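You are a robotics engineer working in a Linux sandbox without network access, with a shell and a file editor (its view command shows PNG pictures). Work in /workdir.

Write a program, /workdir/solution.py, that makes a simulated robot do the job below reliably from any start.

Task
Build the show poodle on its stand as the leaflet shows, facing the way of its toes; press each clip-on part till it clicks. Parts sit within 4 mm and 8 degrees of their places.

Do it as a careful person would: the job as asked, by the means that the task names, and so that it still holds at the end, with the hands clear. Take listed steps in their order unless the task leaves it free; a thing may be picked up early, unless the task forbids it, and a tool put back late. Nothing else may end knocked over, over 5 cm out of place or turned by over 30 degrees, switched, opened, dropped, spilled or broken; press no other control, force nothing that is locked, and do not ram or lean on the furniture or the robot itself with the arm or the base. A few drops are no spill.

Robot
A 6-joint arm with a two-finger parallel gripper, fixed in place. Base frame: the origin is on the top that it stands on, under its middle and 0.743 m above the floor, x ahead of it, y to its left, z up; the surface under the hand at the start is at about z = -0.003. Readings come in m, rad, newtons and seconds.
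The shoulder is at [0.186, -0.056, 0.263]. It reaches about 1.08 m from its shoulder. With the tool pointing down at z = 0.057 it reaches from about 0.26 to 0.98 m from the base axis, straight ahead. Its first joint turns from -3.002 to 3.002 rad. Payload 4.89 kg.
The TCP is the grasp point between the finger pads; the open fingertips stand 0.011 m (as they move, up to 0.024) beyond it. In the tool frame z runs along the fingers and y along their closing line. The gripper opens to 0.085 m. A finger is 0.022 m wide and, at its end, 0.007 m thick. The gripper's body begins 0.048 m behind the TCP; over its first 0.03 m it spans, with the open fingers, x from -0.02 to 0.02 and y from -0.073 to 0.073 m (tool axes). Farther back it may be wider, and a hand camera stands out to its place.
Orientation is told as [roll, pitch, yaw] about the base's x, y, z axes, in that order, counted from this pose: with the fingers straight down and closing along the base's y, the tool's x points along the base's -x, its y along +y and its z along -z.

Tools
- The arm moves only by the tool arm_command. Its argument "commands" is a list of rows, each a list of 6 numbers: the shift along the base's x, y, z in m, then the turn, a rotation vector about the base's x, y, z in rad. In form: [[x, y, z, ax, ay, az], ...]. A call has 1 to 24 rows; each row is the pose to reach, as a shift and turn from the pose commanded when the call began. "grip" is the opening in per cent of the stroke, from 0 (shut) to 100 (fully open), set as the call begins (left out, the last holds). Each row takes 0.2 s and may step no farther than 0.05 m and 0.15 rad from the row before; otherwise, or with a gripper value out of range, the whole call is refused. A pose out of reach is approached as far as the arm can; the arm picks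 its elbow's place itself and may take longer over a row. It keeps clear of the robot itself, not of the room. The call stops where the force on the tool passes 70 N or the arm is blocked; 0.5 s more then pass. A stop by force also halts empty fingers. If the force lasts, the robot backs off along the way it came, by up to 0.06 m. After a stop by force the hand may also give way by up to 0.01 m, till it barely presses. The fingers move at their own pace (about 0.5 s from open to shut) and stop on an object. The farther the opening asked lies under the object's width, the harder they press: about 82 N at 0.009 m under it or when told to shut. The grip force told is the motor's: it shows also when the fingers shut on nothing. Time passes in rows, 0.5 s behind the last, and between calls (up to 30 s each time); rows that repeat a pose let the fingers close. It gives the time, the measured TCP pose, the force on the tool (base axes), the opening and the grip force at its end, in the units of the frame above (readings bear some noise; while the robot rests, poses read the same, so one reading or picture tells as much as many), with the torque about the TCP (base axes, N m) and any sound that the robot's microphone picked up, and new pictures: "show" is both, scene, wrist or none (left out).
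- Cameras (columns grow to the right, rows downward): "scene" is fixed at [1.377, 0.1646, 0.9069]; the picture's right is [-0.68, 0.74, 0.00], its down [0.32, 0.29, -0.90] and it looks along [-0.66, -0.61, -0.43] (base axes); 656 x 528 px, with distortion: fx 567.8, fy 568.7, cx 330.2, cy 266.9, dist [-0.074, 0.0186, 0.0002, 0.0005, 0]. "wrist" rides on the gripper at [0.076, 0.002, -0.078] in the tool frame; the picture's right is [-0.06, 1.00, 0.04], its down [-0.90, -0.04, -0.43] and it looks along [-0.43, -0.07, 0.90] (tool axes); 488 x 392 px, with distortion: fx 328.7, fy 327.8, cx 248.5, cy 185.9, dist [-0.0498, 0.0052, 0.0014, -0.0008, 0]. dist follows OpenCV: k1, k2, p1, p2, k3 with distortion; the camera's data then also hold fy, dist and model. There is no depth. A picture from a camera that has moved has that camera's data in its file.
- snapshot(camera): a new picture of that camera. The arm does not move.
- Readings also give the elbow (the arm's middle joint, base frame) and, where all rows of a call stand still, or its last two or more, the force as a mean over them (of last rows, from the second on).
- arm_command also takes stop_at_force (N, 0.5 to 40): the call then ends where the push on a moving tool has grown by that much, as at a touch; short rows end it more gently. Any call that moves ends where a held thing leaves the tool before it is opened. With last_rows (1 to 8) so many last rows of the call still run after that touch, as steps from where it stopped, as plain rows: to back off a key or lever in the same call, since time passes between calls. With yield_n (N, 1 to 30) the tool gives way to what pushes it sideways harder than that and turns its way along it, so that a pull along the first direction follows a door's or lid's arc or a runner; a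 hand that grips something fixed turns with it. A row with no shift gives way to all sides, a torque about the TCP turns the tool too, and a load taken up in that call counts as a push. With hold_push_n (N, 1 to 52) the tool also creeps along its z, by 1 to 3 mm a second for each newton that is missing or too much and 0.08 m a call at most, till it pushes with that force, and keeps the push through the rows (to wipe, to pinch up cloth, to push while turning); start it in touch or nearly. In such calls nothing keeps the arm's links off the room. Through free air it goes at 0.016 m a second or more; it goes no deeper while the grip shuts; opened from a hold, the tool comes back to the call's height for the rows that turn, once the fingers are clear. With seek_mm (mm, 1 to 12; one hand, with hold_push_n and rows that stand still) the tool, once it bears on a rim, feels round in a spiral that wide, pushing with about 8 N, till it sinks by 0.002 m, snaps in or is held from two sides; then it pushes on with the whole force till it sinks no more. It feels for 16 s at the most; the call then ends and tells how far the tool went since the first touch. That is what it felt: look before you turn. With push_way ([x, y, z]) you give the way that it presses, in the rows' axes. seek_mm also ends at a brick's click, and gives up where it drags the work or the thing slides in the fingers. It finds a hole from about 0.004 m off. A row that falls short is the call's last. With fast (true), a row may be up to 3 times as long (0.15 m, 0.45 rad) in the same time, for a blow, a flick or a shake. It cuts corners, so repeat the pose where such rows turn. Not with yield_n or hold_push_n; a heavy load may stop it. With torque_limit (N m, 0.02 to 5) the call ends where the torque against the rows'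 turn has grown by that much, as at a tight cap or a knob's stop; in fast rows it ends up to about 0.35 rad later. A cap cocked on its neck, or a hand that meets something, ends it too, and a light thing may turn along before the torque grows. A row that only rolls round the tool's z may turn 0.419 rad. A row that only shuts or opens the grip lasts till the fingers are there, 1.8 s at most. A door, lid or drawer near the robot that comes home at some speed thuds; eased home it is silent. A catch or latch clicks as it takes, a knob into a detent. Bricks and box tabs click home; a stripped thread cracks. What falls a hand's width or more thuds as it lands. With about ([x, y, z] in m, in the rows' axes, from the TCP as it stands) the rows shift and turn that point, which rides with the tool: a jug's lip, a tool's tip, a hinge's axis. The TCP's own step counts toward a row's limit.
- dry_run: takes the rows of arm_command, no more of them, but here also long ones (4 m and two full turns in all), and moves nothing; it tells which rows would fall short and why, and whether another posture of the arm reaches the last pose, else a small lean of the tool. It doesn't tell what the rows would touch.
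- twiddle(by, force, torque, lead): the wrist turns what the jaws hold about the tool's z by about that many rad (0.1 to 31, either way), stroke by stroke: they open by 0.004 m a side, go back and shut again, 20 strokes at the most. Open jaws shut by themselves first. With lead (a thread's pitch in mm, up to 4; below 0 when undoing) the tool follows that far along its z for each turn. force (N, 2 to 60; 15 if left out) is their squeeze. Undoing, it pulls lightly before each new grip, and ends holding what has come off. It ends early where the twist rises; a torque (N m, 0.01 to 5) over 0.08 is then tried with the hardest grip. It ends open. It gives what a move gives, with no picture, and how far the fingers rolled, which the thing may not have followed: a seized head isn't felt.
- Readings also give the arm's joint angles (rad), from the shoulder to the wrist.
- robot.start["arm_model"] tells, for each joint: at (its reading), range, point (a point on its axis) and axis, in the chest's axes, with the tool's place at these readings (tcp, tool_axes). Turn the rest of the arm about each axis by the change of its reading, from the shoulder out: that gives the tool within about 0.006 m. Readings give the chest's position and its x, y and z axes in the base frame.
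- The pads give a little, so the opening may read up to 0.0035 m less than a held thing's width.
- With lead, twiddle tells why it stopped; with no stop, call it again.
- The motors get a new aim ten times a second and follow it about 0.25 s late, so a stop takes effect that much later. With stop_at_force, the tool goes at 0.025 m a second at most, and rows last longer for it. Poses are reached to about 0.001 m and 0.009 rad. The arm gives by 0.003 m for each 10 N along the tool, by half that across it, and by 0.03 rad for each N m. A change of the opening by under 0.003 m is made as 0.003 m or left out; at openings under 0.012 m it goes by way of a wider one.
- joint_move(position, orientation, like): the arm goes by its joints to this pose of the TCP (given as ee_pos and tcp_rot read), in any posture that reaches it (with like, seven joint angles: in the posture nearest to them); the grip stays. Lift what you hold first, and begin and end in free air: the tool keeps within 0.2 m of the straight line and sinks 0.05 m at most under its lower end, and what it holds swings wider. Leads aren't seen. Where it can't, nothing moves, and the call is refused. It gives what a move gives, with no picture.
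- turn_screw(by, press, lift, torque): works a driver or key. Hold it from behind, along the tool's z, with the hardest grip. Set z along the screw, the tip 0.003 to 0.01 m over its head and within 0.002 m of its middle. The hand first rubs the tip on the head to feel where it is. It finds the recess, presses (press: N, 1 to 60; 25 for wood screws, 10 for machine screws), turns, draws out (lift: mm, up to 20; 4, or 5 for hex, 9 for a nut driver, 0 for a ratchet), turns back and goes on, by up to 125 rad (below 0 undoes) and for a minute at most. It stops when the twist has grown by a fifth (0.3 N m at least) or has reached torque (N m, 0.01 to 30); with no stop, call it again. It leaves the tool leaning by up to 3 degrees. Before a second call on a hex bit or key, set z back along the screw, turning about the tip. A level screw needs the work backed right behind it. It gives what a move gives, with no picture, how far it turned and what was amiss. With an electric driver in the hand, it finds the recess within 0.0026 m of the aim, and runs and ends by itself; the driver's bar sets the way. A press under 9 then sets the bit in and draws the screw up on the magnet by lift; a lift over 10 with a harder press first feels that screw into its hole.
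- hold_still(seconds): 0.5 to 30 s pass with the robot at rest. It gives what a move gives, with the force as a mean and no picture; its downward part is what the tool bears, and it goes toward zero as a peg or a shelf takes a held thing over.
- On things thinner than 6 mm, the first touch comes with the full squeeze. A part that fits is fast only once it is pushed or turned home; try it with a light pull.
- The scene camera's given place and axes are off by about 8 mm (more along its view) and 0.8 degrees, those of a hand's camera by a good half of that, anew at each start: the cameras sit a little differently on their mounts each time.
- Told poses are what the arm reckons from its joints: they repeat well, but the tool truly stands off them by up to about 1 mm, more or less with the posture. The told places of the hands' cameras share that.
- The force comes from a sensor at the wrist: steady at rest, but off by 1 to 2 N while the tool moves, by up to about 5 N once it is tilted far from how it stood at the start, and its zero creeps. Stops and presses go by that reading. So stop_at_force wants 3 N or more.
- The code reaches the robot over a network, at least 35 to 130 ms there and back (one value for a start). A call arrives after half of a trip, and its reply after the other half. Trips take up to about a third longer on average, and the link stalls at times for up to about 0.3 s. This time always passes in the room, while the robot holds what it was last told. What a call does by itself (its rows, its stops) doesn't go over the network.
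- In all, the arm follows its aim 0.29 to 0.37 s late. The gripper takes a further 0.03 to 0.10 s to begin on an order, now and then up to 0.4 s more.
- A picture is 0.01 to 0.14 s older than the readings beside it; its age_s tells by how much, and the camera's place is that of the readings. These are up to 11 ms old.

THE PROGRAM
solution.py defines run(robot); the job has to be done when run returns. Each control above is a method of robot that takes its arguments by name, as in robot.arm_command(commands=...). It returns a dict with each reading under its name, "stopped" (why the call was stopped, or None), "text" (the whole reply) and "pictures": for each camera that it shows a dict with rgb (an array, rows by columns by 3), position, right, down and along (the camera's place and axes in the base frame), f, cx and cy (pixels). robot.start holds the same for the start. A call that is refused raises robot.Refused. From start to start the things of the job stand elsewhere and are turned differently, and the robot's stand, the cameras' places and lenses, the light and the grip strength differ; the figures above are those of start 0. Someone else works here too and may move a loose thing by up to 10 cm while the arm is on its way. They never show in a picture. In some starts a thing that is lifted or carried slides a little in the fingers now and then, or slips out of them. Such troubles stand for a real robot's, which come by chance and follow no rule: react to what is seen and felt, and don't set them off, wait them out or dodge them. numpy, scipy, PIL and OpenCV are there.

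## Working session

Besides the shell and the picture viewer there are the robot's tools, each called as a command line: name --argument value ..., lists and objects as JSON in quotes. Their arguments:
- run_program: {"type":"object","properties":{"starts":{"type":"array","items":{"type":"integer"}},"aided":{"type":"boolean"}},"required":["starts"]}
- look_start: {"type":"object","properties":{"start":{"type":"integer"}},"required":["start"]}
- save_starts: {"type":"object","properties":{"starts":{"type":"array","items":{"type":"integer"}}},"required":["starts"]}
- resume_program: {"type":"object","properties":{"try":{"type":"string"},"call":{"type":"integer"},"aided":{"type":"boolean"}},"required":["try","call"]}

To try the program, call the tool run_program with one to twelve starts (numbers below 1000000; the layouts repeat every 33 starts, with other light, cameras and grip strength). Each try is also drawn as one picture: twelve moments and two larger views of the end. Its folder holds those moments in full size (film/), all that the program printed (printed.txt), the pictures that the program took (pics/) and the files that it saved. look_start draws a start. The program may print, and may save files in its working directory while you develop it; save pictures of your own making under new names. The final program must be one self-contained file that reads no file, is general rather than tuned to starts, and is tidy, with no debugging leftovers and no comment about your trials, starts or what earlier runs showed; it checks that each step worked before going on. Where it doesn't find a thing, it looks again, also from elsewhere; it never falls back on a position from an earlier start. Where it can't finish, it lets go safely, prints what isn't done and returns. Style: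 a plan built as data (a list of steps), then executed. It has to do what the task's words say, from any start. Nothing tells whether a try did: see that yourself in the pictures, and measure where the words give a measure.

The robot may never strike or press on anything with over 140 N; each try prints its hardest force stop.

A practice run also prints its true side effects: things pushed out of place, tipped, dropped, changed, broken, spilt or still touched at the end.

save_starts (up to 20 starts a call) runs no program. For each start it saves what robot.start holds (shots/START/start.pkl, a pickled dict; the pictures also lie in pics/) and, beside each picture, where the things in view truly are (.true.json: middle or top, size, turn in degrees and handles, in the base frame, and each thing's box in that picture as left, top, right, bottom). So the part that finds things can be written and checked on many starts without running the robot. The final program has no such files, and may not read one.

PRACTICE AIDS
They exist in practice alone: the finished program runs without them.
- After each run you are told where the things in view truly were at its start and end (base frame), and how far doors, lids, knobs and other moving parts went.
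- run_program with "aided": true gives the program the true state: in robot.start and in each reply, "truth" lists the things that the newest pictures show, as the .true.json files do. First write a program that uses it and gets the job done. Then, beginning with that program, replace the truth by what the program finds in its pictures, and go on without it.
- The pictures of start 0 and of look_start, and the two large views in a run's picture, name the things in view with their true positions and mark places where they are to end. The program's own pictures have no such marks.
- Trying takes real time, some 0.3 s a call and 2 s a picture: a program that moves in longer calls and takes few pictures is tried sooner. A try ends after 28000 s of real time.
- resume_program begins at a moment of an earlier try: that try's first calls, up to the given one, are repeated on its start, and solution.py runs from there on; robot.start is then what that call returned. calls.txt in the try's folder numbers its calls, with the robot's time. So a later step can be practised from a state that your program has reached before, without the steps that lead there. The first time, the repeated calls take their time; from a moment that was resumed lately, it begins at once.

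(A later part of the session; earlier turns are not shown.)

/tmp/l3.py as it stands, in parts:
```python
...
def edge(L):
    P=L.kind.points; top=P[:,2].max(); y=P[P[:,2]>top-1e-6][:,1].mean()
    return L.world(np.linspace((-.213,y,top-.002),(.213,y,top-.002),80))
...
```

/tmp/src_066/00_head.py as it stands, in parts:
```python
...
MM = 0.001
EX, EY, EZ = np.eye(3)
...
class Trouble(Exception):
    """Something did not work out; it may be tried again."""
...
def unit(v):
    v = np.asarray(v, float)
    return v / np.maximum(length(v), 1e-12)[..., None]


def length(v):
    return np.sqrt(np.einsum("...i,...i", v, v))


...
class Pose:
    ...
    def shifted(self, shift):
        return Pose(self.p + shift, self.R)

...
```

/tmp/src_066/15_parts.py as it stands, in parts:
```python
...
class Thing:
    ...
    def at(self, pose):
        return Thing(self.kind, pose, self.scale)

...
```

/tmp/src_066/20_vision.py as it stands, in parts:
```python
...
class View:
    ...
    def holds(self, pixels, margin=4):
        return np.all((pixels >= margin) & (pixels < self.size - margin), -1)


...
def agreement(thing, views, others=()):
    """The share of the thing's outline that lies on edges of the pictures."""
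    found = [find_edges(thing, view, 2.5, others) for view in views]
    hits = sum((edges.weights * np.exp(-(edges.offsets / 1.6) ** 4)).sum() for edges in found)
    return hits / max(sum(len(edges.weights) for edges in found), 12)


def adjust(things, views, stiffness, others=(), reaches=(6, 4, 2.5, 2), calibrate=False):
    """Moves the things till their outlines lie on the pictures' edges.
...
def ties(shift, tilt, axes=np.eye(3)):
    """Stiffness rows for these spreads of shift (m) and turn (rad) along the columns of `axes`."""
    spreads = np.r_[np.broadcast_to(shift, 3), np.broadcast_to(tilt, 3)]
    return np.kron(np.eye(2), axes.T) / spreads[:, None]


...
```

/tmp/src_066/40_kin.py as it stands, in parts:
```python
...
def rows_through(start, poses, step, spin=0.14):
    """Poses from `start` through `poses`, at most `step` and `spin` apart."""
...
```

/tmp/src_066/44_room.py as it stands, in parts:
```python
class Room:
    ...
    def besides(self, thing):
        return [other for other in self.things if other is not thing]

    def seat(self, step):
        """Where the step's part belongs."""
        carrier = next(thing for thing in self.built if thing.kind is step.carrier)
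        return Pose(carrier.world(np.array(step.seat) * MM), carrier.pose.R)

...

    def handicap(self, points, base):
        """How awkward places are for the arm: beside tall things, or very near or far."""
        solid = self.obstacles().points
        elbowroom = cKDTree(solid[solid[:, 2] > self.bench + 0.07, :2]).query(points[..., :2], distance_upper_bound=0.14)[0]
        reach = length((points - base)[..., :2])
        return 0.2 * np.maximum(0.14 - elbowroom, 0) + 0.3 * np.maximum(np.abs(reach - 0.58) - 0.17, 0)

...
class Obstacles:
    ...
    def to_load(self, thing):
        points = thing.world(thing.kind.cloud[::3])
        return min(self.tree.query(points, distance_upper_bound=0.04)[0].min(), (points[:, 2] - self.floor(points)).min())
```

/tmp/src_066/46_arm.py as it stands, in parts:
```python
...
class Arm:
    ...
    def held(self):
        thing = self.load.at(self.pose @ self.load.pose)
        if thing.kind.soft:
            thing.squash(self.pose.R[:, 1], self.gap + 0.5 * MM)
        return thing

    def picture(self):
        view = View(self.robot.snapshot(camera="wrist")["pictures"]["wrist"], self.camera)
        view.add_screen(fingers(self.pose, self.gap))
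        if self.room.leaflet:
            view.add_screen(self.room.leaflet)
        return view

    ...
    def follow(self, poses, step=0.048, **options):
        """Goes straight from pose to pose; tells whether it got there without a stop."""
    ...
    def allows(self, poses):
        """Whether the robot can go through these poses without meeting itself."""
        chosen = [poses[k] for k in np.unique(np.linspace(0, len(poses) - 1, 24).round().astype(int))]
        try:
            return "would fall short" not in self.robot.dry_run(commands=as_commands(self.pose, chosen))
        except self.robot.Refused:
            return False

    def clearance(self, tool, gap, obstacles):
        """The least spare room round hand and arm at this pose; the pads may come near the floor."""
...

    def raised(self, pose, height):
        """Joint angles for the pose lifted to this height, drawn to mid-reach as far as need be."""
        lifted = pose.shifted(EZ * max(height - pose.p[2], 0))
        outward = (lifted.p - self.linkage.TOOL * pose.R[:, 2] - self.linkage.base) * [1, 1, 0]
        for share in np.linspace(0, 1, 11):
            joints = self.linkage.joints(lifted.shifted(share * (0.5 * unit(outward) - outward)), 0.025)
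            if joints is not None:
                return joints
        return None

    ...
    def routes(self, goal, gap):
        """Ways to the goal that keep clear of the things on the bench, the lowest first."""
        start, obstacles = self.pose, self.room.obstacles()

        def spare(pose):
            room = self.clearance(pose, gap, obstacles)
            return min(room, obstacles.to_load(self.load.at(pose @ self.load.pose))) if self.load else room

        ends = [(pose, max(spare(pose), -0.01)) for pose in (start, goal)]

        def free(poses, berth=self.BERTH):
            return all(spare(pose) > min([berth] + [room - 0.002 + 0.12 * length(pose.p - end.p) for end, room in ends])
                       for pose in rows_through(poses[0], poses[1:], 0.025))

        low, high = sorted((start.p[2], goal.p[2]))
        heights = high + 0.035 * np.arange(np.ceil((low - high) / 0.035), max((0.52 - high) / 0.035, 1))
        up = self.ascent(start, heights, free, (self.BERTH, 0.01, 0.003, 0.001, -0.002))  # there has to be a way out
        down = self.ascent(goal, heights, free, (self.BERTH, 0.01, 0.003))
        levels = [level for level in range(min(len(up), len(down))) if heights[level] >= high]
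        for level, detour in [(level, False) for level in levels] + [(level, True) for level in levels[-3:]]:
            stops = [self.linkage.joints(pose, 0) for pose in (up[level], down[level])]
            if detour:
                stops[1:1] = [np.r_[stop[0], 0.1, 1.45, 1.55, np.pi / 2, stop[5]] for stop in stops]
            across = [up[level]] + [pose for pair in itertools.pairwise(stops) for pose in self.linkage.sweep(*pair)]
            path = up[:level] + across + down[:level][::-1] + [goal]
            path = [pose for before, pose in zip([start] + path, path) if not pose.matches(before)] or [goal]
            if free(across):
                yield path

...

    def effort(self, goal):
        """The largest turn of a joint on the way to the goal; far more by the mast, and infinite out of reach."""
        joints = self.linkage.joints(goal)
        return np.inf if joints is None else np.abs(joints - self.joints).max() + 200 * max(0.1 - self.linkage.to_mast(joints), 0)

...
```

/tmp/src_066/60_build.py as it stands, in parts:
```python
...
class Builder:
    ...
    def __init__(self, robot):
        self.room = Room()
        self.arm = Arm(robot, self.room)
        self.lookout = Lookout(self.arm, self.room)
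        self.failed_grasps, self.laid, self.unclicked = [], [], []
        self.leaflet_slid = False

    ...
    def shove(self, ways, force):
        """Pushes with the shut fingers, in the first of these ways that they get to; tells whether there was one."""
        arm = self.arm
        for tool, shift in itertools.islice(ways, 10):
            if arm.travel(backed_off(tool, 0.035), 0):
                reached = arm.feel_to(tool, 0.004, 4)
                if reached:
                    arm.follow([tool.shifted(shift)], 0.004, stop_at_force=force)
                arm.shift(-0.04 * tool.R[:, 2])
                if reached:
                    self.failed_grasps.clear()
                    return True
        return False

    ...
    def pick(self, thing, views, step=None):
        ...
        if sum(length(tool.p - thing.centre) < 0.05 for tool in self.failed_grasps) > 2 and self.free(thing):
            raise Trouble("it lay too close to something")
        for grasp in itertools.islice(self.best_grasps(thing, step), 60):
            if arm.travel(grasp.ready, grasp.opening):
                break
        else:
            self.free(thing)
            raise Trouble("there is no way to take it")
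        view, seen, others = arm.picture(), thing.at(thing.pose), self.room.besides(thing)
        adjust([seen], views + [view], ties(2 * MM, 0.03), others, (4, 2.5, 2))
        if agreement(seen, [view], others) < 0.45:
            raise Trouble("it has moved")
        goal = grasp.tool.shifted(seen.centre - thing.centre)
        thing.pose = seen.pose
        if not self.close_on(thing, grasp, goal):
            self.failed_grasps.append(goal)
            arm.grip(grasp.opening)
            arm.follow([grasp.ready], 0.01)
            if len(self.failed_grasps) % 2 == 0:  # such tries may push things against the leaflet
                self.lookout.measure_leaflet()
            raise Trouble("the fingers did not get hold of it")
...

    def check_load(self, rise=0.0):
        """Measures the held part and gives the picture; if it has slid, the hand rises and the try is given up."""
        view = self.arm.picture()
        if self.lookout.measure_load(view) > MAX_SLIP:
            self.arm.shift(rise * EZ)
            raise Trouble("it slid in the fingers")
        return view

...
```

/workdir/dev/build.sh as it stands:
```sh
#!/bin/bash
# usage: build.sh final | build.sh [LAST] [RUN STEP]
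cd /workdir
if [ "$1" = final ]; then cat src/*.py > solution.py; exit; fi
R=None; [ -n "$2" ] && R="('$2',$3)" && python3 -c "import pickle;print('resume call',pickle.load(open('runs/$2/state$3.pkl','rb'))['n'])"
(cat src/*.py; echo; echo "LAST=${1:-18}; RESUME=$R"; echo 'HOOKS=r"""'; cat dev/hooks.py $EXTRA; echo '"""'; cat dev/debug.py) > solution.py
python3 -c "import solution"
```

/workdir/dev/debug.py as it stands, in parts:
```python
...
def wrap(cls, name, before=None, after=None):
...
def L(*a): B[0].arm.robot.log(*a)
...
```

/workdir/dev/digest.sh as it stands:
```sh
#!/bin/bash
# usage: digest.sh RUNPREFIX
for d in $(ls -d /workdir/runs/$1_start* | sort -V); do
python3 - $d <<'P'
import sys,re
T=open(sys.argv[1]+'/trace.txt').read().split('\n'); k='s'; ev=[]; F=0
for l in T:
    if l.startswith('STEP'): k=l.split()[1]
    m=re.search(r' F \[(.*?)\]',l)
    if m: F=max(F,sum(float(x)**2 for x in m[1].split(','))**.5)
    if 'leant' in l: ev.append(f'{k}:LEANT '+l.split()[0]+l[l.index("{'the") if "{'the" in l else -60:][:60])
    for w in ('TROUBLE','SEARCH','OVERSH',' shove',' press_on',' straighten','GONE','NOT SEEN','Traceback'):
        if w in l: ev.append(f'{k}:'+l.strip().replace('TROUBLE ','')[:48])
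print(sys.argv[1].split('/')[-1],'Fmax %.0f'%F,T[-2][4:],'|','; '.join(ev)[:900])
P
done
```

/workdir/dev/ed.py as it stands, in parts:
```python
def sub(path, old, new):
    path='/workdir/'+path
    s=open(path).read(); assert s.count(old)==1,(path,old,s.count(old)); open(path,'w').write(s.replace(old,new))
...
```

```bash
cd /workdir; cat > /tmp/e.py <<'E'
exec(open('/workdir/dev/ed.py').read())
sub('src/60_build.py','''        view, seen, others = arm.picture(), thing.at(thing.pose), self.room.besides(thing)
        adjust([seen], views + [view], ties(2 * MM, 0.03), others, (4, 2.5, 2))
        if agreement(seen, [view], others) < 0.45:
            raise Trouble("it has moved")
        goal =''','''        seen = self.recheck(thing, views)
        goal =''')
sub('src/60_build.py','''    def check_load(self, rise=0.0):''','''    def recheck(self, thing, views):
        """The part as it shows now that the fingers stand over it."""
        view, seen, others = self.arm.picture(), thing.at(thing.pose), self.room.besides(thing)
        adjust([seen], views + [view], ties(2 * MM, 0.03), others, (4, 2.5, 2))
        if agreement(seen, [view], others) > 0.45:
            return seen
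        if any(length(thing.centre - place) < 3 * MM for place in self.doubted):  # measured there twice, it is only hidden
            return thing
        self.doubted.append(thing.centre)
        raise Trouble("it has moved")

    def check_load(self, rise=0.0):''')
sub('src/60_build.py','''self.failed_grasps, self.laid, self.unclicked = [], [], []''','''self.failed_grasps, self.doubted, self.laid, self.unclicked = [], [], [], []''')
sub('src/60_build.py','''        arm = self.arm
        for looked in (False, True):
''','''        arm = self.arm
        arm.draw_in(self.room.seat(step).p[2] + height - arm.held.pose.p[2])
        for looked in (False, True):
''')
sub('src/46_arm.py','''        start, obstacles = self.pose, self.room.obstacles()

        def spare(pose):
            room = self.clearance(pose, gap, obstacles)
            return min(room, obstacles.to_load(self.load.at(pose @ self.load.pose))) if self.load else room

        ends = [(pose, max(spare(pose), -0.01)) for pose in (start, goal)]

        def free(poses, berth=self.BERTH):
            return all(spare(pose) > min([berth] + [room - 0.002 + 0.12 * length(pose.p - end.p) for end, room in ends])
                       for pose in rows_through(poses[0], poses[1:], 0.025))
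''','''        start, obstacles = self.pose, self.room.obstacles()
        ends = [(pose, max(self.spare(pose, gap, obstacles), -0.01)) for pose in (start, goal)]

        def free(poses, berth=self.BERTH):
            return all(self.spare(pose, gap, obstacles)
                       > min([berth] + [room - 0.002 + 0.12 * length(pose.p - end.p) for end, room in ends])
                       for pose in rows_through(poses[0], poses[1:], 0.025))
''')
sub('src/46_arm.py','''    def raised(self, pose, height):''','''    def spare(self, tool, gap, obstacles):
        """The least spare room round hand, arm and what the hand holds."""
        room = self.clearance(tool, gap, obstacles)
        return min(room, obstacles.to_load(self.load.at(tool @ self.load.pose))) if self.load else room

    def raised(self, pose, height):''')
sub('src/46_arm.py','''    def effort(self, goal):''','''    def draw_in(self, rise):
        """Where there is room, begins a rise aslant, so that the held thing is not lifted high over the bench's edge."""
        obstacles, inward = self.room.obstacles(), self.room.inward(self.held.centre)
        reach = min(length(inward) - 0.02, 1.5 * rise)
        path = rows_through(self.pose, [self.pose.shifted(reach * (unit(inward) + EZ / 1.5))], 0.02)
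        roomy = (self.spare(pose, self.gap, obstacles) > self.BERTH and self.effort(pose) < 1 for pose in path)
        if reach > 0.06 and all(roomy) and self.allows(path):
            self.follow(path[-1:], self.stride)

    def effort(self, goal):''')
sub('src/44_room.py','''    def handicap(self, points, base):''','''    def inward(self, point):
        """The level shift from the point to the line between the mats' middles."""
        return min(np.linspace(*(mat.pose.p for mat in self.mats), 30) - point, key=length) * [1, 1, 0]

    def handicap(self, points, base):''')
E
python3 /tmp/e.py; cat >> dev/hooks.py <<'E'
wrap(Arm, 'draw_in', lambda self, r: self.pose, lambda self, c, r, rise: L(' draw_in rise %.0f went' % (rise * 1e3), (self.pose.p - c.p) * 1e3, 'left %.0f' % (1e3 * length(self.room.inward(self.held.centre)))))
E
dev/build.sh; cat /tmp/g.py | head -40; sed -n 1,46p src/42_hand.py
```

```text
__name__='x'; exec(open('/workdir/dev/show.py').read())
def plan(b,c,r=.3,extra=(),k=1500):
    im=np.full((int(2*r*k),)*2+(3,),255,np.uint8); f=lambda p:(int((p[0]-c[0]+r)*k),int((c[1]+r-p[1])*k))
    P=b.room.obstacles().points
    for p in P[1:]: cv2.circle(im,f(p),1,(int(min(p[2]*800,255)),100,int(255-min(p[2]*800,255))),-1)
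    for pts,col in extra:
        for p in pts: cv2.circle(im,f(p),2,col,-1)
    cv2.rectangle(im,f((-.12,-.215)),f((.15,.215)),(0,0,0)); cv2.circle(im,f((.06,0)),int(.075*k),(0,0,0))
    return im
if len(sys.argv)>1:
  ims=[]
  for run in ('051_start3023','037_start1010','031_start20'):
    b=getstate(run,'end' if run>'032' else 13); e=min((t for t in b.room.loose if t.kind is EAR),key=lambda t:length(t.centre)); print(run,e.centre*1e3,e.axis,b.room.leaflet.local(e.centre)*1e3,b.room.leaflet.kind.points.max(0)*1e3,b.room.leaflet.pose.p*1e3)
    ims.append(plan(b,e.centre,k=800))
  cv2.imwrite('/tmp/m.png',np.hstack(ims))
STROKE = 0.085


def tip_reach(gap):
    """How far the fingertips stand beyond the TCP at this opening."""
    return np.sqrt(0.0567 ** 2 - (gap / 2 - 0.0055) ** 2) - 0.032


def hand_boxes(gap):
    """The hand as boxes (low and high corner, tool frame), to be mirrored in y; the pad comes first."""
    y, tip = gap / 2 / MM, tip_reach(gap) / MM
    return MM * np.array([
        [(-11, y, tip - 14), (11, y + 8, tip)],
        [(-11, y, tip - 38), (11, y + 14, tip - 14)],
        [(-19, y - 2, tip - 55), (19, y + 29, tip - 36)],
        [(-20, 0.6 * y, -48), (20, 70, tip - 55)],
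        [(-20, -70, -95), (20, 70, -48)],
        [(-31, -39, -270), (31, 39, -82)],
        [(-52, -23, -270), (40, 23, -82)],
        [(30, -28, -135), (100, 28, -76)]])


def to_link(points, link):
    first, last, radius = link
    way = unit(last - first)
    along = np.clip((points - first) @ way, 0, length(last - first))
    return length(points - first - along[:, None] * way).min(initial=1) - radius


def to_forearm(tool, links):
    """The spare room between the wide open hand and the arm's own forearm."""
    return to_link(tool(list(itertools.product((-0.02, 0.02), (-0.073, 0.073), (-0.095, -0.055, -0.015)))), links[1])


def pinched(points, tip):
    """Where the pads, which reach to `tip`, meet these points (tool frame) along the closing line."""
    between = points[(np.abs(points[:, 0]) < 0.011) & (np.abs(points[:, 2] - tip + 0.018) < 0.019), 1]
    return between.min(initial=0), between.max(initial=0)


def fingers(tool, gap):
    """The fingers as a thing that blocks the hand camera's sight."""
    boxes = hand_boxes(gap)[:3] / MM + [[-1], [1]]
    return Thing(Kind("fingers", [block(*(box * [1, side, 1]).T, "steel") for box in boxes for side in (1, -1)]), tool)
```

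```bash
cd /workdir; cat dev/ends.py; python3 dev/ends.py 066 /tmp/ends.png
```

```text
# usage: ends.py RUNPREFIX out.png : the inspection pictures of each start
import sys,glob,cv2,numpy as np,re
rows=[]
for d in sorted(glob.glob(f'/workdir/runs/{sys.argv[1]}_start*')):
    P=sorted(glob.glob(d+'/pics/*wrist.png'),key=lambda p:int(re.findall(r'(\d+)_wrist',p)[0]))[-4:]
    ims=[]
    for p in P[1:]:
        im=cv2.imread(p); h,w=im.shape[:2]; s=int(min(h,w)*.48); c=cv2.resize(im[h//2-s:h//2+s,w//2-s:w//2+s],(260,260),interpolation=cv2.INTER_AREA)
        ims.append((255*(c/255)**.8).astype(np.uint8))
    r=np.hstack(ims); cv2.putText(r,d.split('start')[-1],(3,16),0,.6,(0,255,255),2); rows.append(r)
if len(rows)%2: rows.append(rows[0]*0)
cv2.imwrite(sys.argv[2],np.vstack([np.hstack(rows[i:i+2]) for i in range(0,len(rows),2)]))
```

View /tmp/ends.png

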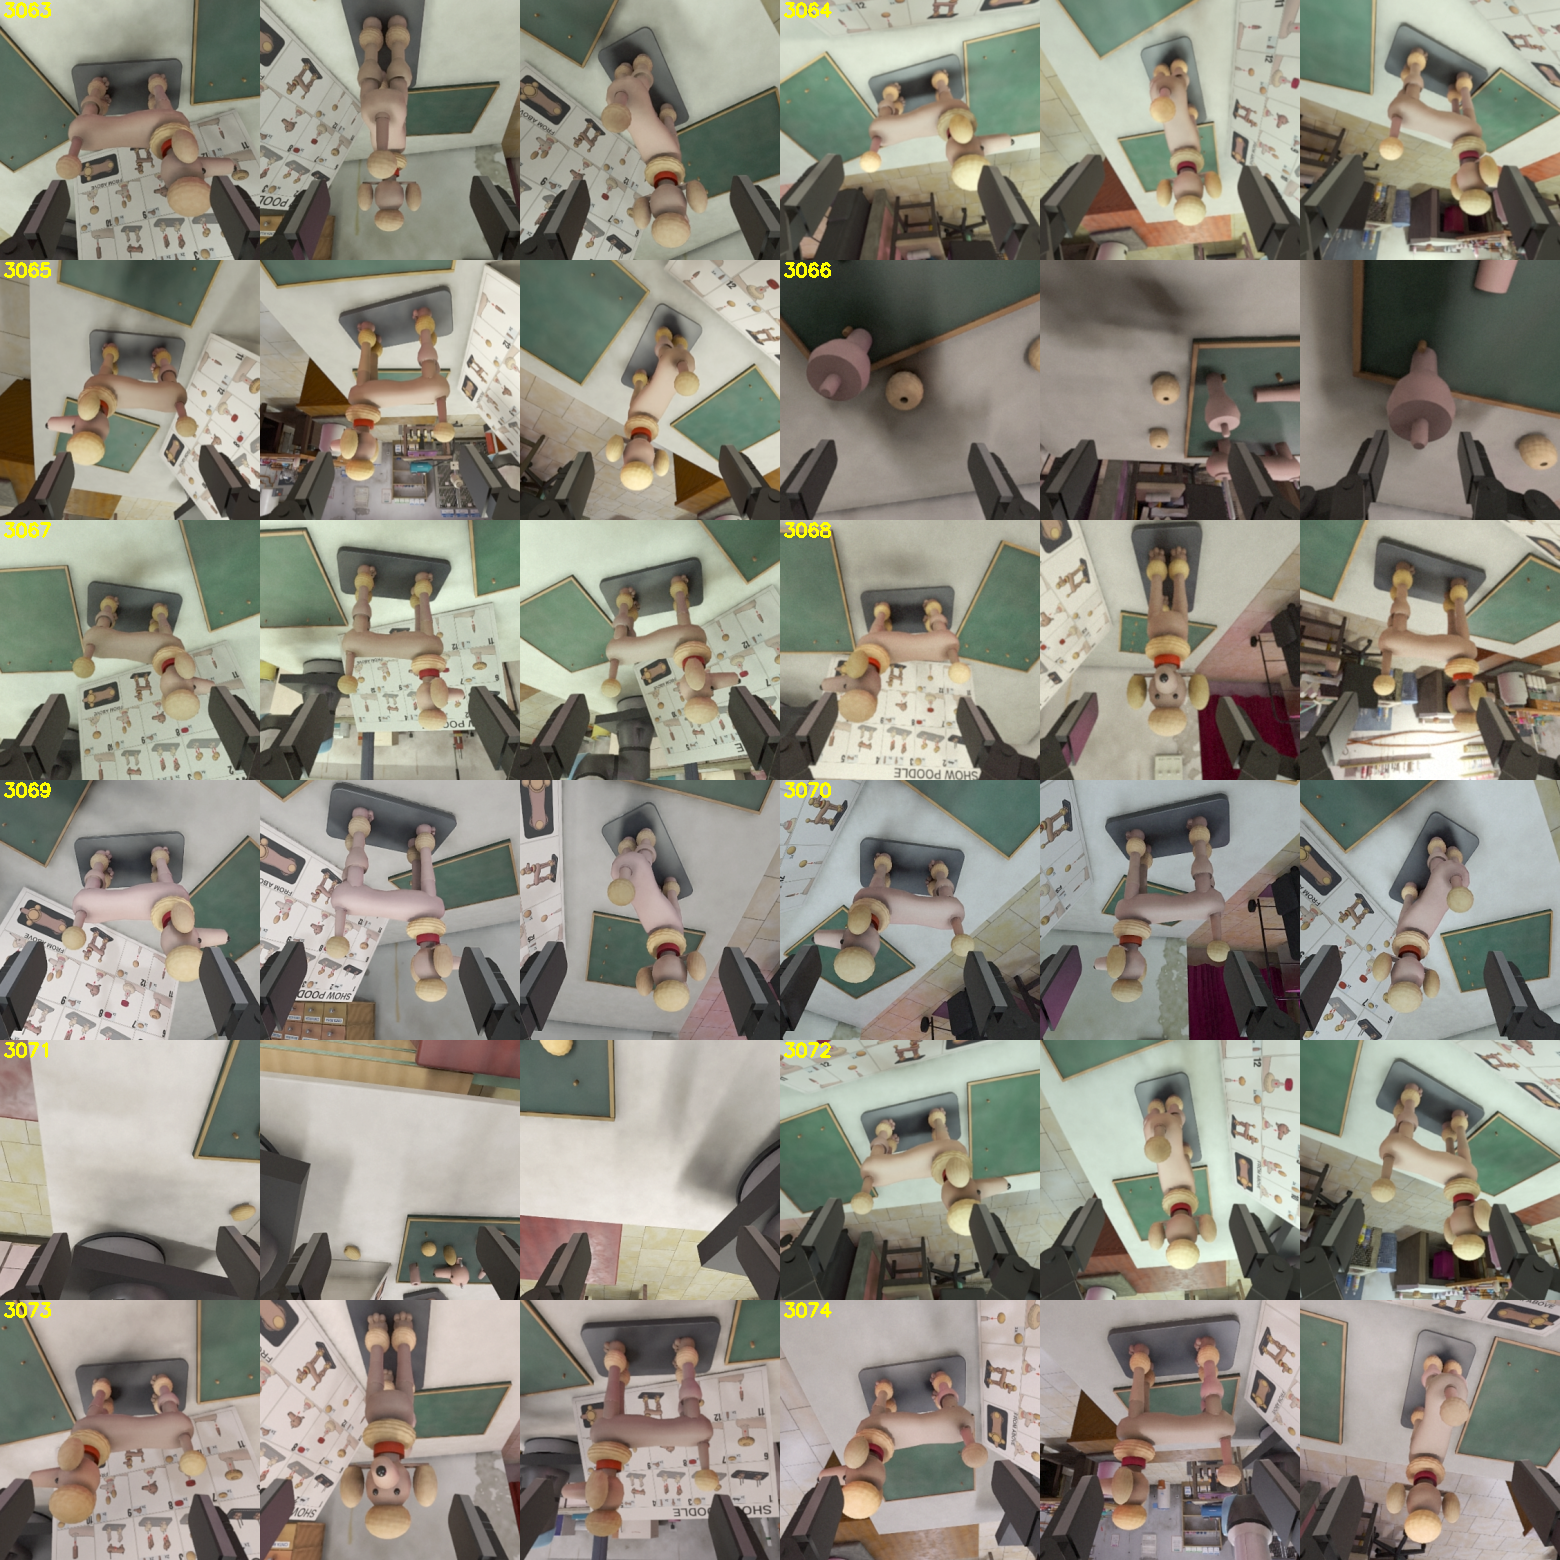

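run_program --starts '[3066,3071,5003,5013]' --aided true

```text
start 3066: the program ran to its end; ended at 1909 s after 1162 calls; force stops 0; side effects: none; picture: runs/067_start3066/film.png
truly, at the start (base frame, m): poodle stand middle [0.633, -0.057, 0.032], turned -123.0 degrees; ankle cuff middle [0.959, -0.393, 0.008], turned 130.0 degrees; ankle cuff middle [0.895, -0.368, 0.015], turned -113.0 degrees; ankle cuff middle [0.869, -0.467, 0.008], turned 77.0 degrees; ankle cuff middle [0.738, -0.304, 0.015], turned -43.0 degrees; poodle body middle [0.879, -0.253, 0.056], turned -52.0 degrees; poodle neck middle [0.434, 0.169, 0.022], turned 66.0 degrees; mane ring middle [0.501, 0.206, 0.012], turned -134.0 degrees; model collar middle [0.6, 0.187, 0.0], turned 21.0 degrees; foreleg middle [0.771, -0.373, 0.012], turned -34.0 degrees; foreleg middle [0.641, -0.432, 0.004], turned 19.0 degrees; hind leg middle [0.823, -0.44, 0.037], turned 56.0 degrees; hind leg middle [0.68, -0.446, 0.008], turned 64.0 degrees; poodle head middle [0.479, 0.052, 0.026], turned 18.0 degrees; poodle ear middle [0.336, -0.023, 0.006], turned 158.0 degrees; poodle ear middle [0.408, 0.112, 0.013], turned -3.0 degrees
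truly, at the end (base frame, m): poodle stand middle [0.633, -0.057, 0.032], turned -123.0 degrees; ankle cuff middle [0.59, -0.091, 0.038], turned 125.0 degrees; ankle cuff middle [0.647, -0.004, 0.038], turned -19.0 degrees; ankle cuff middle [0.619, -0.109, 0.038], turned -150.0 degrees; ankle cuff middle [0.675, -0.023, 0.038], turned -50.0 degrees; poodle body middle [0.632, -0.057, 0.163], turned -123.0 degrees; poodle neck middle [0.603, -0.101, 0.182], turned -31.0 degrees; mane ring middle [0.603, -0.101, 0.173], turned -134.0 degrees; model collar middle [0.604, -0.101, 0.188], turned 110.0 degrees; foreleg middle [0.619, -0.109, 0.086], turned 55.0 degrees; foreleg middle [0.591, -0.091, 0.086], turned -157.0 degrees; hind leg middle [0.675, -0.023, 0.086], turned 122.0 degrees; hind leg middle [0.646, -0.004, 0.086], turned -169.0 degrees; poodle head middle [0.595, -0.115, 0.226], turned -122.0 degrees; poodle ear middle [0.574, -0.084, 0.223], turned 107.0 degrees; poodle ear middle [0.631, -0.12, 0.222], turned -28.0 degrees
The poodle is built, and every clip-on part has clicked.

start 3071: the program ran to its end; ended at 1848 s after 1093 calls; force stops 0; side effects: none; picture: runs/067_start3071/film.png
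truly, at the start (base frame, m): poodle stand middle [0.591, -0.36, 0.034], turned -40.0 degrees; ankle cuff middle [0.671, -0.555, 0.015], turned -168.0 degrees; ankle cuff middle [0.691, -0.601, 0.015], turned -48.0 degrees; ankle cuff middle [0.64, -0.598, 0.015], turned 175.0 degrees; ankle cuff middle [0.723, -0.472, 0.015], turned 95.0 degrees; poodle body middle [0.835, -0.65, 0.057], turned -5.0 degrees; poodle neck middle [0.421, -0.149, 0.022], turned 54.0 degrees; mane ring middle [0.515, 0.016, 0.011], turned 0.0 degrees; model collar middle [0.616, -0.026, 0.006], turned -66.0 degrees; foreleg middle [0.561, -0.579, 0.01], turned 82.0 degrees; foreleg middle [0.492, -0.655, 0.002], turned 55.0 degrees; hind leg middle [0.543, -0.731, 0.011], turned -171.0 degrees; hind leg middle [0.559, -0.636, 0.014], turned 28.0 degrees; poodle head middle [0.504, -0.12, 0.027], turned -157.0 degrees; poodle ear middle [0.266, -0.141, 0.004], turned 155.0 degrees; poodle ear middle [0.455, -0.049, 0.02], turned -17.0 degrees
truly, at the end (base frame, m): poodle stand middle [0.59, -0.361, 0.034], turned -41.0 degrees; ankle cuff middle [0.559, -0.308, 0.04], turned -178.0 degrees; ankle cuff middle [0.534, -0.337, 0.04], turned -111.0 degrees; ankle cuff middle [0.646, -0.384, 0.04], turned 67.0 degrees; poodle body middle [0.592, -0.362, 0.18], turned -40.0 degrees; mane ring middle [0.638, -0.4, 0.191], turned -101.0 degrees; model collar middle [0.637, -0.398, 0.209], turned -80.0 degrees; foreleg middle [0.646, -0.384, 0.094], turned 44.0 degrees; hind leg middle [0.559, -0.309, 0.094], turned 58.0 degrees; poodle head middle [0.649, -0.411, 0.251], turned -42.0 degrees; poodle ear middle [0.612, -0.428, 0.247], turned 65.0 degrees; poodle ear middle [0.662,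 -0.372, 0.248], turned 14.0 degrees; topknot middle [0.637, -0.4, 0.281], turned 94.0 degrees; poodle tail middle [0.536, -0.315, 0.204], turned -35.0 degrees; tail pompon middle [0.536, -0.315, 0.231], turned 115.0 degrees
The poodle is built, and every clip-on part has clicked.

start 5003: the program ran to its end; ended at 2183 s after 1267 calls; force stops 0; side effects: none; picture: runs/067_start5003/film.png
truly, at the start (base frame, m): poodle stand middle [0.253, -0.53, 0.039], turned 80.0 degrees; ankle cuff middle [0.199, -0.824, 0.02], turned 73.0 degrees; ankle cuff middle [0.247, -0.954, 0.012], turned 33.0 degrees; ankle cuff middle [0.291, -0.375, 0.02], turned -68.0 degrees; ankle cuff middle [0.292, -0.691, 0.02], turned -14.0 degrees; poodle body middle [0.367, -0.814, 0.065], turned 107.0 degrees; poodle neck middle [0.305, -0.268, 0.028], turned 66.0 degrees; mane ring middle [0.292, -0.21, 0.017], turned -62.0 degrees; model collar middle [0.271, -0.309, 0.012], turned 157.0 degrees; foreleg middle [0.156, -0.676, 0.016], turned 169.0 degrees; foreleg middle [-0.022, -0.822, 0.008], turned -105.0 degrees; hind leg middle [0.123, -0.869, 0.02], turned 144.0 degrees; hind leg middle [0.181, -0.753, 0.02], turned -136.0 degrees; poodle head middle [0.388, -0.276, 0.032], turned -52.0 degrees; poodle ear middle [0.06, -0.269, 0.01], turned 139.0 degrees; poodle ear middle [0.408, -0.198, 0.018], turned -117.0 degrees
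truly, at the end (base frame, m): poodle stand middle [0.253, -0.529, 0.039], turned 80.0 degrees; ankle cuff middle [0.245, -0.471, 0.045], turned 131.0 degrees; ankle cuff middle [0.281, -0.477, 0.045], turned -68.0 degrees; ankle cuff middle [0.225, -0.581, 0.045], turned -114.0 degrees; ankle cuff middle [0.26, -0.588, 0.045], turned -95.0 degrees; poodle body middle [0.253, -0.528, 0.183], turned 80.0 degrees; mane ring middle [0.264, -0.471, 0.193], turned -75.0 degrees; model collar middle [0.265, -0.471, 0.21], turned 123.0 degrees; foreleg middle [0.281, -0.477, 0.098], turned -109.0 degrees; foreleg middle [0.245, -0.47, 0.098], turned -4.0 degrees; hind leg middle [0.261, -0.588, 0.098], turned 178.0 degrees; hind leg middle [0.225, -0.582, 0.098], turned 49.0 degrees; poodle head middle [0.267, -0.454, 0.251], turned 78.0 degrees; poodle ear middle [0.227, -0.463, 0.248], turned -65.0 degrees; poodle ear middle [0.3, -0.478, 0.248], turned -25.0 degrees; topknot middle [0.263, -0.47, 0.281], turned 77.0 degrees
The poodle is built, and every clip-on part has clicked.

start 5013: the program ran to its end; ended at 1938 s after 1141 calls; force stops 0; side effects: none; picture: runs/067_start5013/film.png
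truly, at the start (base frame, m): poodle stand middle [0.633, -0.057, 0.032], turned -123.0 degrees; ankle cuff middle [0.959, -0.393, 0.008], turned 130.0 degrees; ankle cuff middle [0.895, -0.368, 0.015], turned -113.0 degrees; ankle cuff middle [0.869, -0.467, 0.008], turned 77.0 degrees; ankle cuff middle [0.738, -0.304, 0.015], turned -43.0 degrees; poodle body middle [0.88, -0.252, 0.056], turned -52.0 degrees; poodle neck middle [0.434, 0.169, 0.022], turned 66.0 degrees; mane ring middle [0.501, 0.206, 0.012], turned -134.0 degrees; model collar middle [0.6, 0.187, 0.0], turned 21.0 degrees; foreleg middle [0.771, -0.373, 0.012], turned -34.0 degrees; foreleg middle [0.639, -0.431, 0.004], turned 15.0 degrees; hind leg middle [0.823, -0.44, 0.037], turned 56.0 degrees; hind leg middle [0.687, -0.448, 0.008], turned 44.0 degrees; poodle head middle [0.479, 0.052, 0.026], turned 18.0 degrees; poodle ear middle [0.336, -0.023, 0.006], turned 158.0 degrees; poodle ear middle [0.408, 0.112, 0.013], turned -3.0 degrees
truly, at the end (base frame, m): poodle stand middle [0.63, -0.056, 0.032], turned -122.0 degrees; ankle cuff middle [0.589, -0.091, 0.038], turned 126.0 degrees; ankle cuff middle [0.643, -0.003, 0.038], turned -20.0 degrees; ankle cuff middle [0.672, -0.021, 0.038], turned -51.0 degrees; poodle body middle [0.63, -0.057, 0.163], turned -121.0 degrees; mane ring middle [0.602, -0.102, 0.173], turned -139.0 degrees; model collar middle [0.603, -0.103, 0.188], turned -74.0 degrees; foreleg middle [0.589, -0.091, 0.086], turned -31.0 degrees; hind leg middle [0.672, -0.021, 0.086], turned 32.0 degrees; hind leg middle [0.643, -0.003, 0.086], turned -163.0 degrees; poodle head middle [0.594, -0.114, 0.226], turned -123.0 degrees; poodle ear middle [0.574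, -0.083, 0.223], turned 15.0 degrees; poodle ear middle [0.63, -0.12, 0.223], turned -106.0 degrees; topknot middle [0.602, -0.102, 0.253], turned -42.0 degrees; poodle tail middle [0.664, -0.001, 0.184], turned 94.0 degrees; tail pompon middle [0.664, -0.001, 0.208], turned -75.0 degrees
The poodle is built, and every clip-on part has clicked.
```

```bash
cd /workdir; dev/digest.sh 067; for s in 3066 3071 5003; do echo $s; grep "^STEP\|draw_in" runs/067_start$s/trace.txt | sed 's/ call.*//;s/draw_in//;s/STEP//' | tr -s ' ' | tr '\n' ' ' | sed 's/went .0. 0. 0..//g'; echo; done; grep -B3 -A3 "slipped out" runs/067_start3071/trace.txt | cut -c1-170; grep -h "measure body" runs/067_start3071/trace.txt
```

```text
067_start3066 Fmax 39 call 1162 t 1910 cpu 402 | 2:it has moved; 11:it slid in the fingers; 11:it slid in the fingers
067_start3071 Fmax 44 call 1093 t 1848 cpu 416 | 14:the fingers did not get hold of it
067_start5003 Fmax 22 call 1267 t 2183 cpu 502 | 5:the hind leg slipped out of the fingers; 5:SEARCH hind leg [ 401.  -569.1   61.8] 1; 13:shove; 13:shove; 13:SEARCH leaflet [-38.    4.   -0.1] [ 0.   0.  -2; 13:there is no way to take it; 17:it slid in the fingers; 17:it slid in the fingers
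067_start5013 Fmax 50 call 1141 t 1938 cpu 395 | 11:it slid in the fingers
3066
 0 ankle cuff  rise 48  left 49  1 ankle cuff  rise 48 went [-60.3 40.4 49. ] left 29  2 ankle cuff  rise 57  left 166  3 ankle cuff  rise 57  left 171  4 hind leg  rise 50 went [-7.2 74.4 50.1] left 54  5 hind leg  rise 56 went [57.7 54.3 53.1] left 20  6 foreleg  rise 56 went [63.8 45.6 52.1] left 20  7 foreleg  rise 56 went [66.6 50.4 56.1] left 21  8 body  rise 98 went [-53.3 -47.4 47.6] left 21  9 neck  rise 196 went [ 21.5 -58.3 41.5] left 20  10 mane ring  rise 196 went [-32.2 -94.1 66.1] left 20  11 collar  rise 203 went [-111.5 -95.2 96.7] left 20  rise 195 went [-43.3 -58. 48. ] left 20  rise 194 went [-32.5 -53. 41.6] left 20  12 head  rise 195  left 14  13 ear  rise 210  left 57  14 ear  rise 220  left 23  15 topknot  rise 230 went [-40.5 -43.9 40.2] left 21  16 tail  rise 153  left 43  17 pompom  rise 182 went [80.1 69. 70.1] left 20  18 inspect 
3071
 0 ankle cuff  rise 56  left 10  1 ankle cuff  rise 57  left 33  2 ankle cuff  rise 57 went [-60.4 -22.6 43.4] left 20  3 ankle cuff  rise 57  left 18  4 hind leg  rise 65 went [-94.8 -23.7 65. ] left 21  5 hind leg  rise 65  left 119  6 foreleg  rise 66  left 118  7 foreleg  rise 57  left 60  8 body  rise 115 went [-136. 32.3 93.8] left 20  9 neck  rise 221 went [84.2 33.1 60.3] left 20  10 mane ring  rise 222 went [ -2.2 -66.2 44. ] left 20  11 collar  rise 221 went [-86. -37.7 62.6] left 20  rise 221  left 58  12 head  rise 222  left 24  13 ear  rise 249  left 62  14 ear  rise 238 went [-45.3 -60.9 50.4] left 20  15 topknot  rise 267 went [-142.3 -43.1 99.8] left 21  16 tail  rise 173  left 58  17 pompom  rise 209 went [ 84.4 -13.6 57.1] left 20  18 inspect 
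5003
 0 ankle cuff  rise 55  left 23  1 ankle cuff  rise 55  left 25  2 ankle cuff  rise 55  left 63  3 ankle cuff  rise 64 went [ 1.4 95.5 64.1] left 70  4 hind leg  rise 64 went [-95.8 13.6 64.5] left 20  5 hind leg  rise 54 went [-79.6 10.9 53.6] left 63  6 foreleg  rise 64 went [-92.7 12.1 62.3] left 20  7 foreleg  rise 64 went [-94.7 13.3 63.7] left 21  8 body  rise 109 went [-96.8 20.8 66.4] left 20  9 neck  rise 216  left 25  10 mane ring  rise 216  left 71  11 collar  rise 216  left 53  12 head  rise 215  left 58  13 ear  rise 242  left 18  14 ear  rise 232 went [-60.6 -58.4 56.1] left 20  15 topknot  rise 261 went [-133.5 16.9 89.3] left 20  16 tail  rise 169  left 18  17 pompom  rise 203  left 15  rise 203  left 24  rise 203  left 19  18 inspect 
 measure body [ 835.  -649.6   57.4] moved [-0.6  0.2  0.3] tilt 4 err [0.  0.4 0.4] truetilt 4 like 0.85 views 2
```

```bash
cd /workdir; ls runs | tail -5; dev/build.sh final; python3 /tmp/unused.py; python3 -c "import solution"; grep -c "pickle\|truth\|HOOKS" solution.py; rm -rf /tmp/src_068; cp -r src /tmp/src_068; cp solution.py /tmp/solution_068.py; wc -l solution.py
```

```text
067_start3071
067_start5003
067_start5013
x1
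x30
unused def run 2337
131
0
2349 solution.py
```

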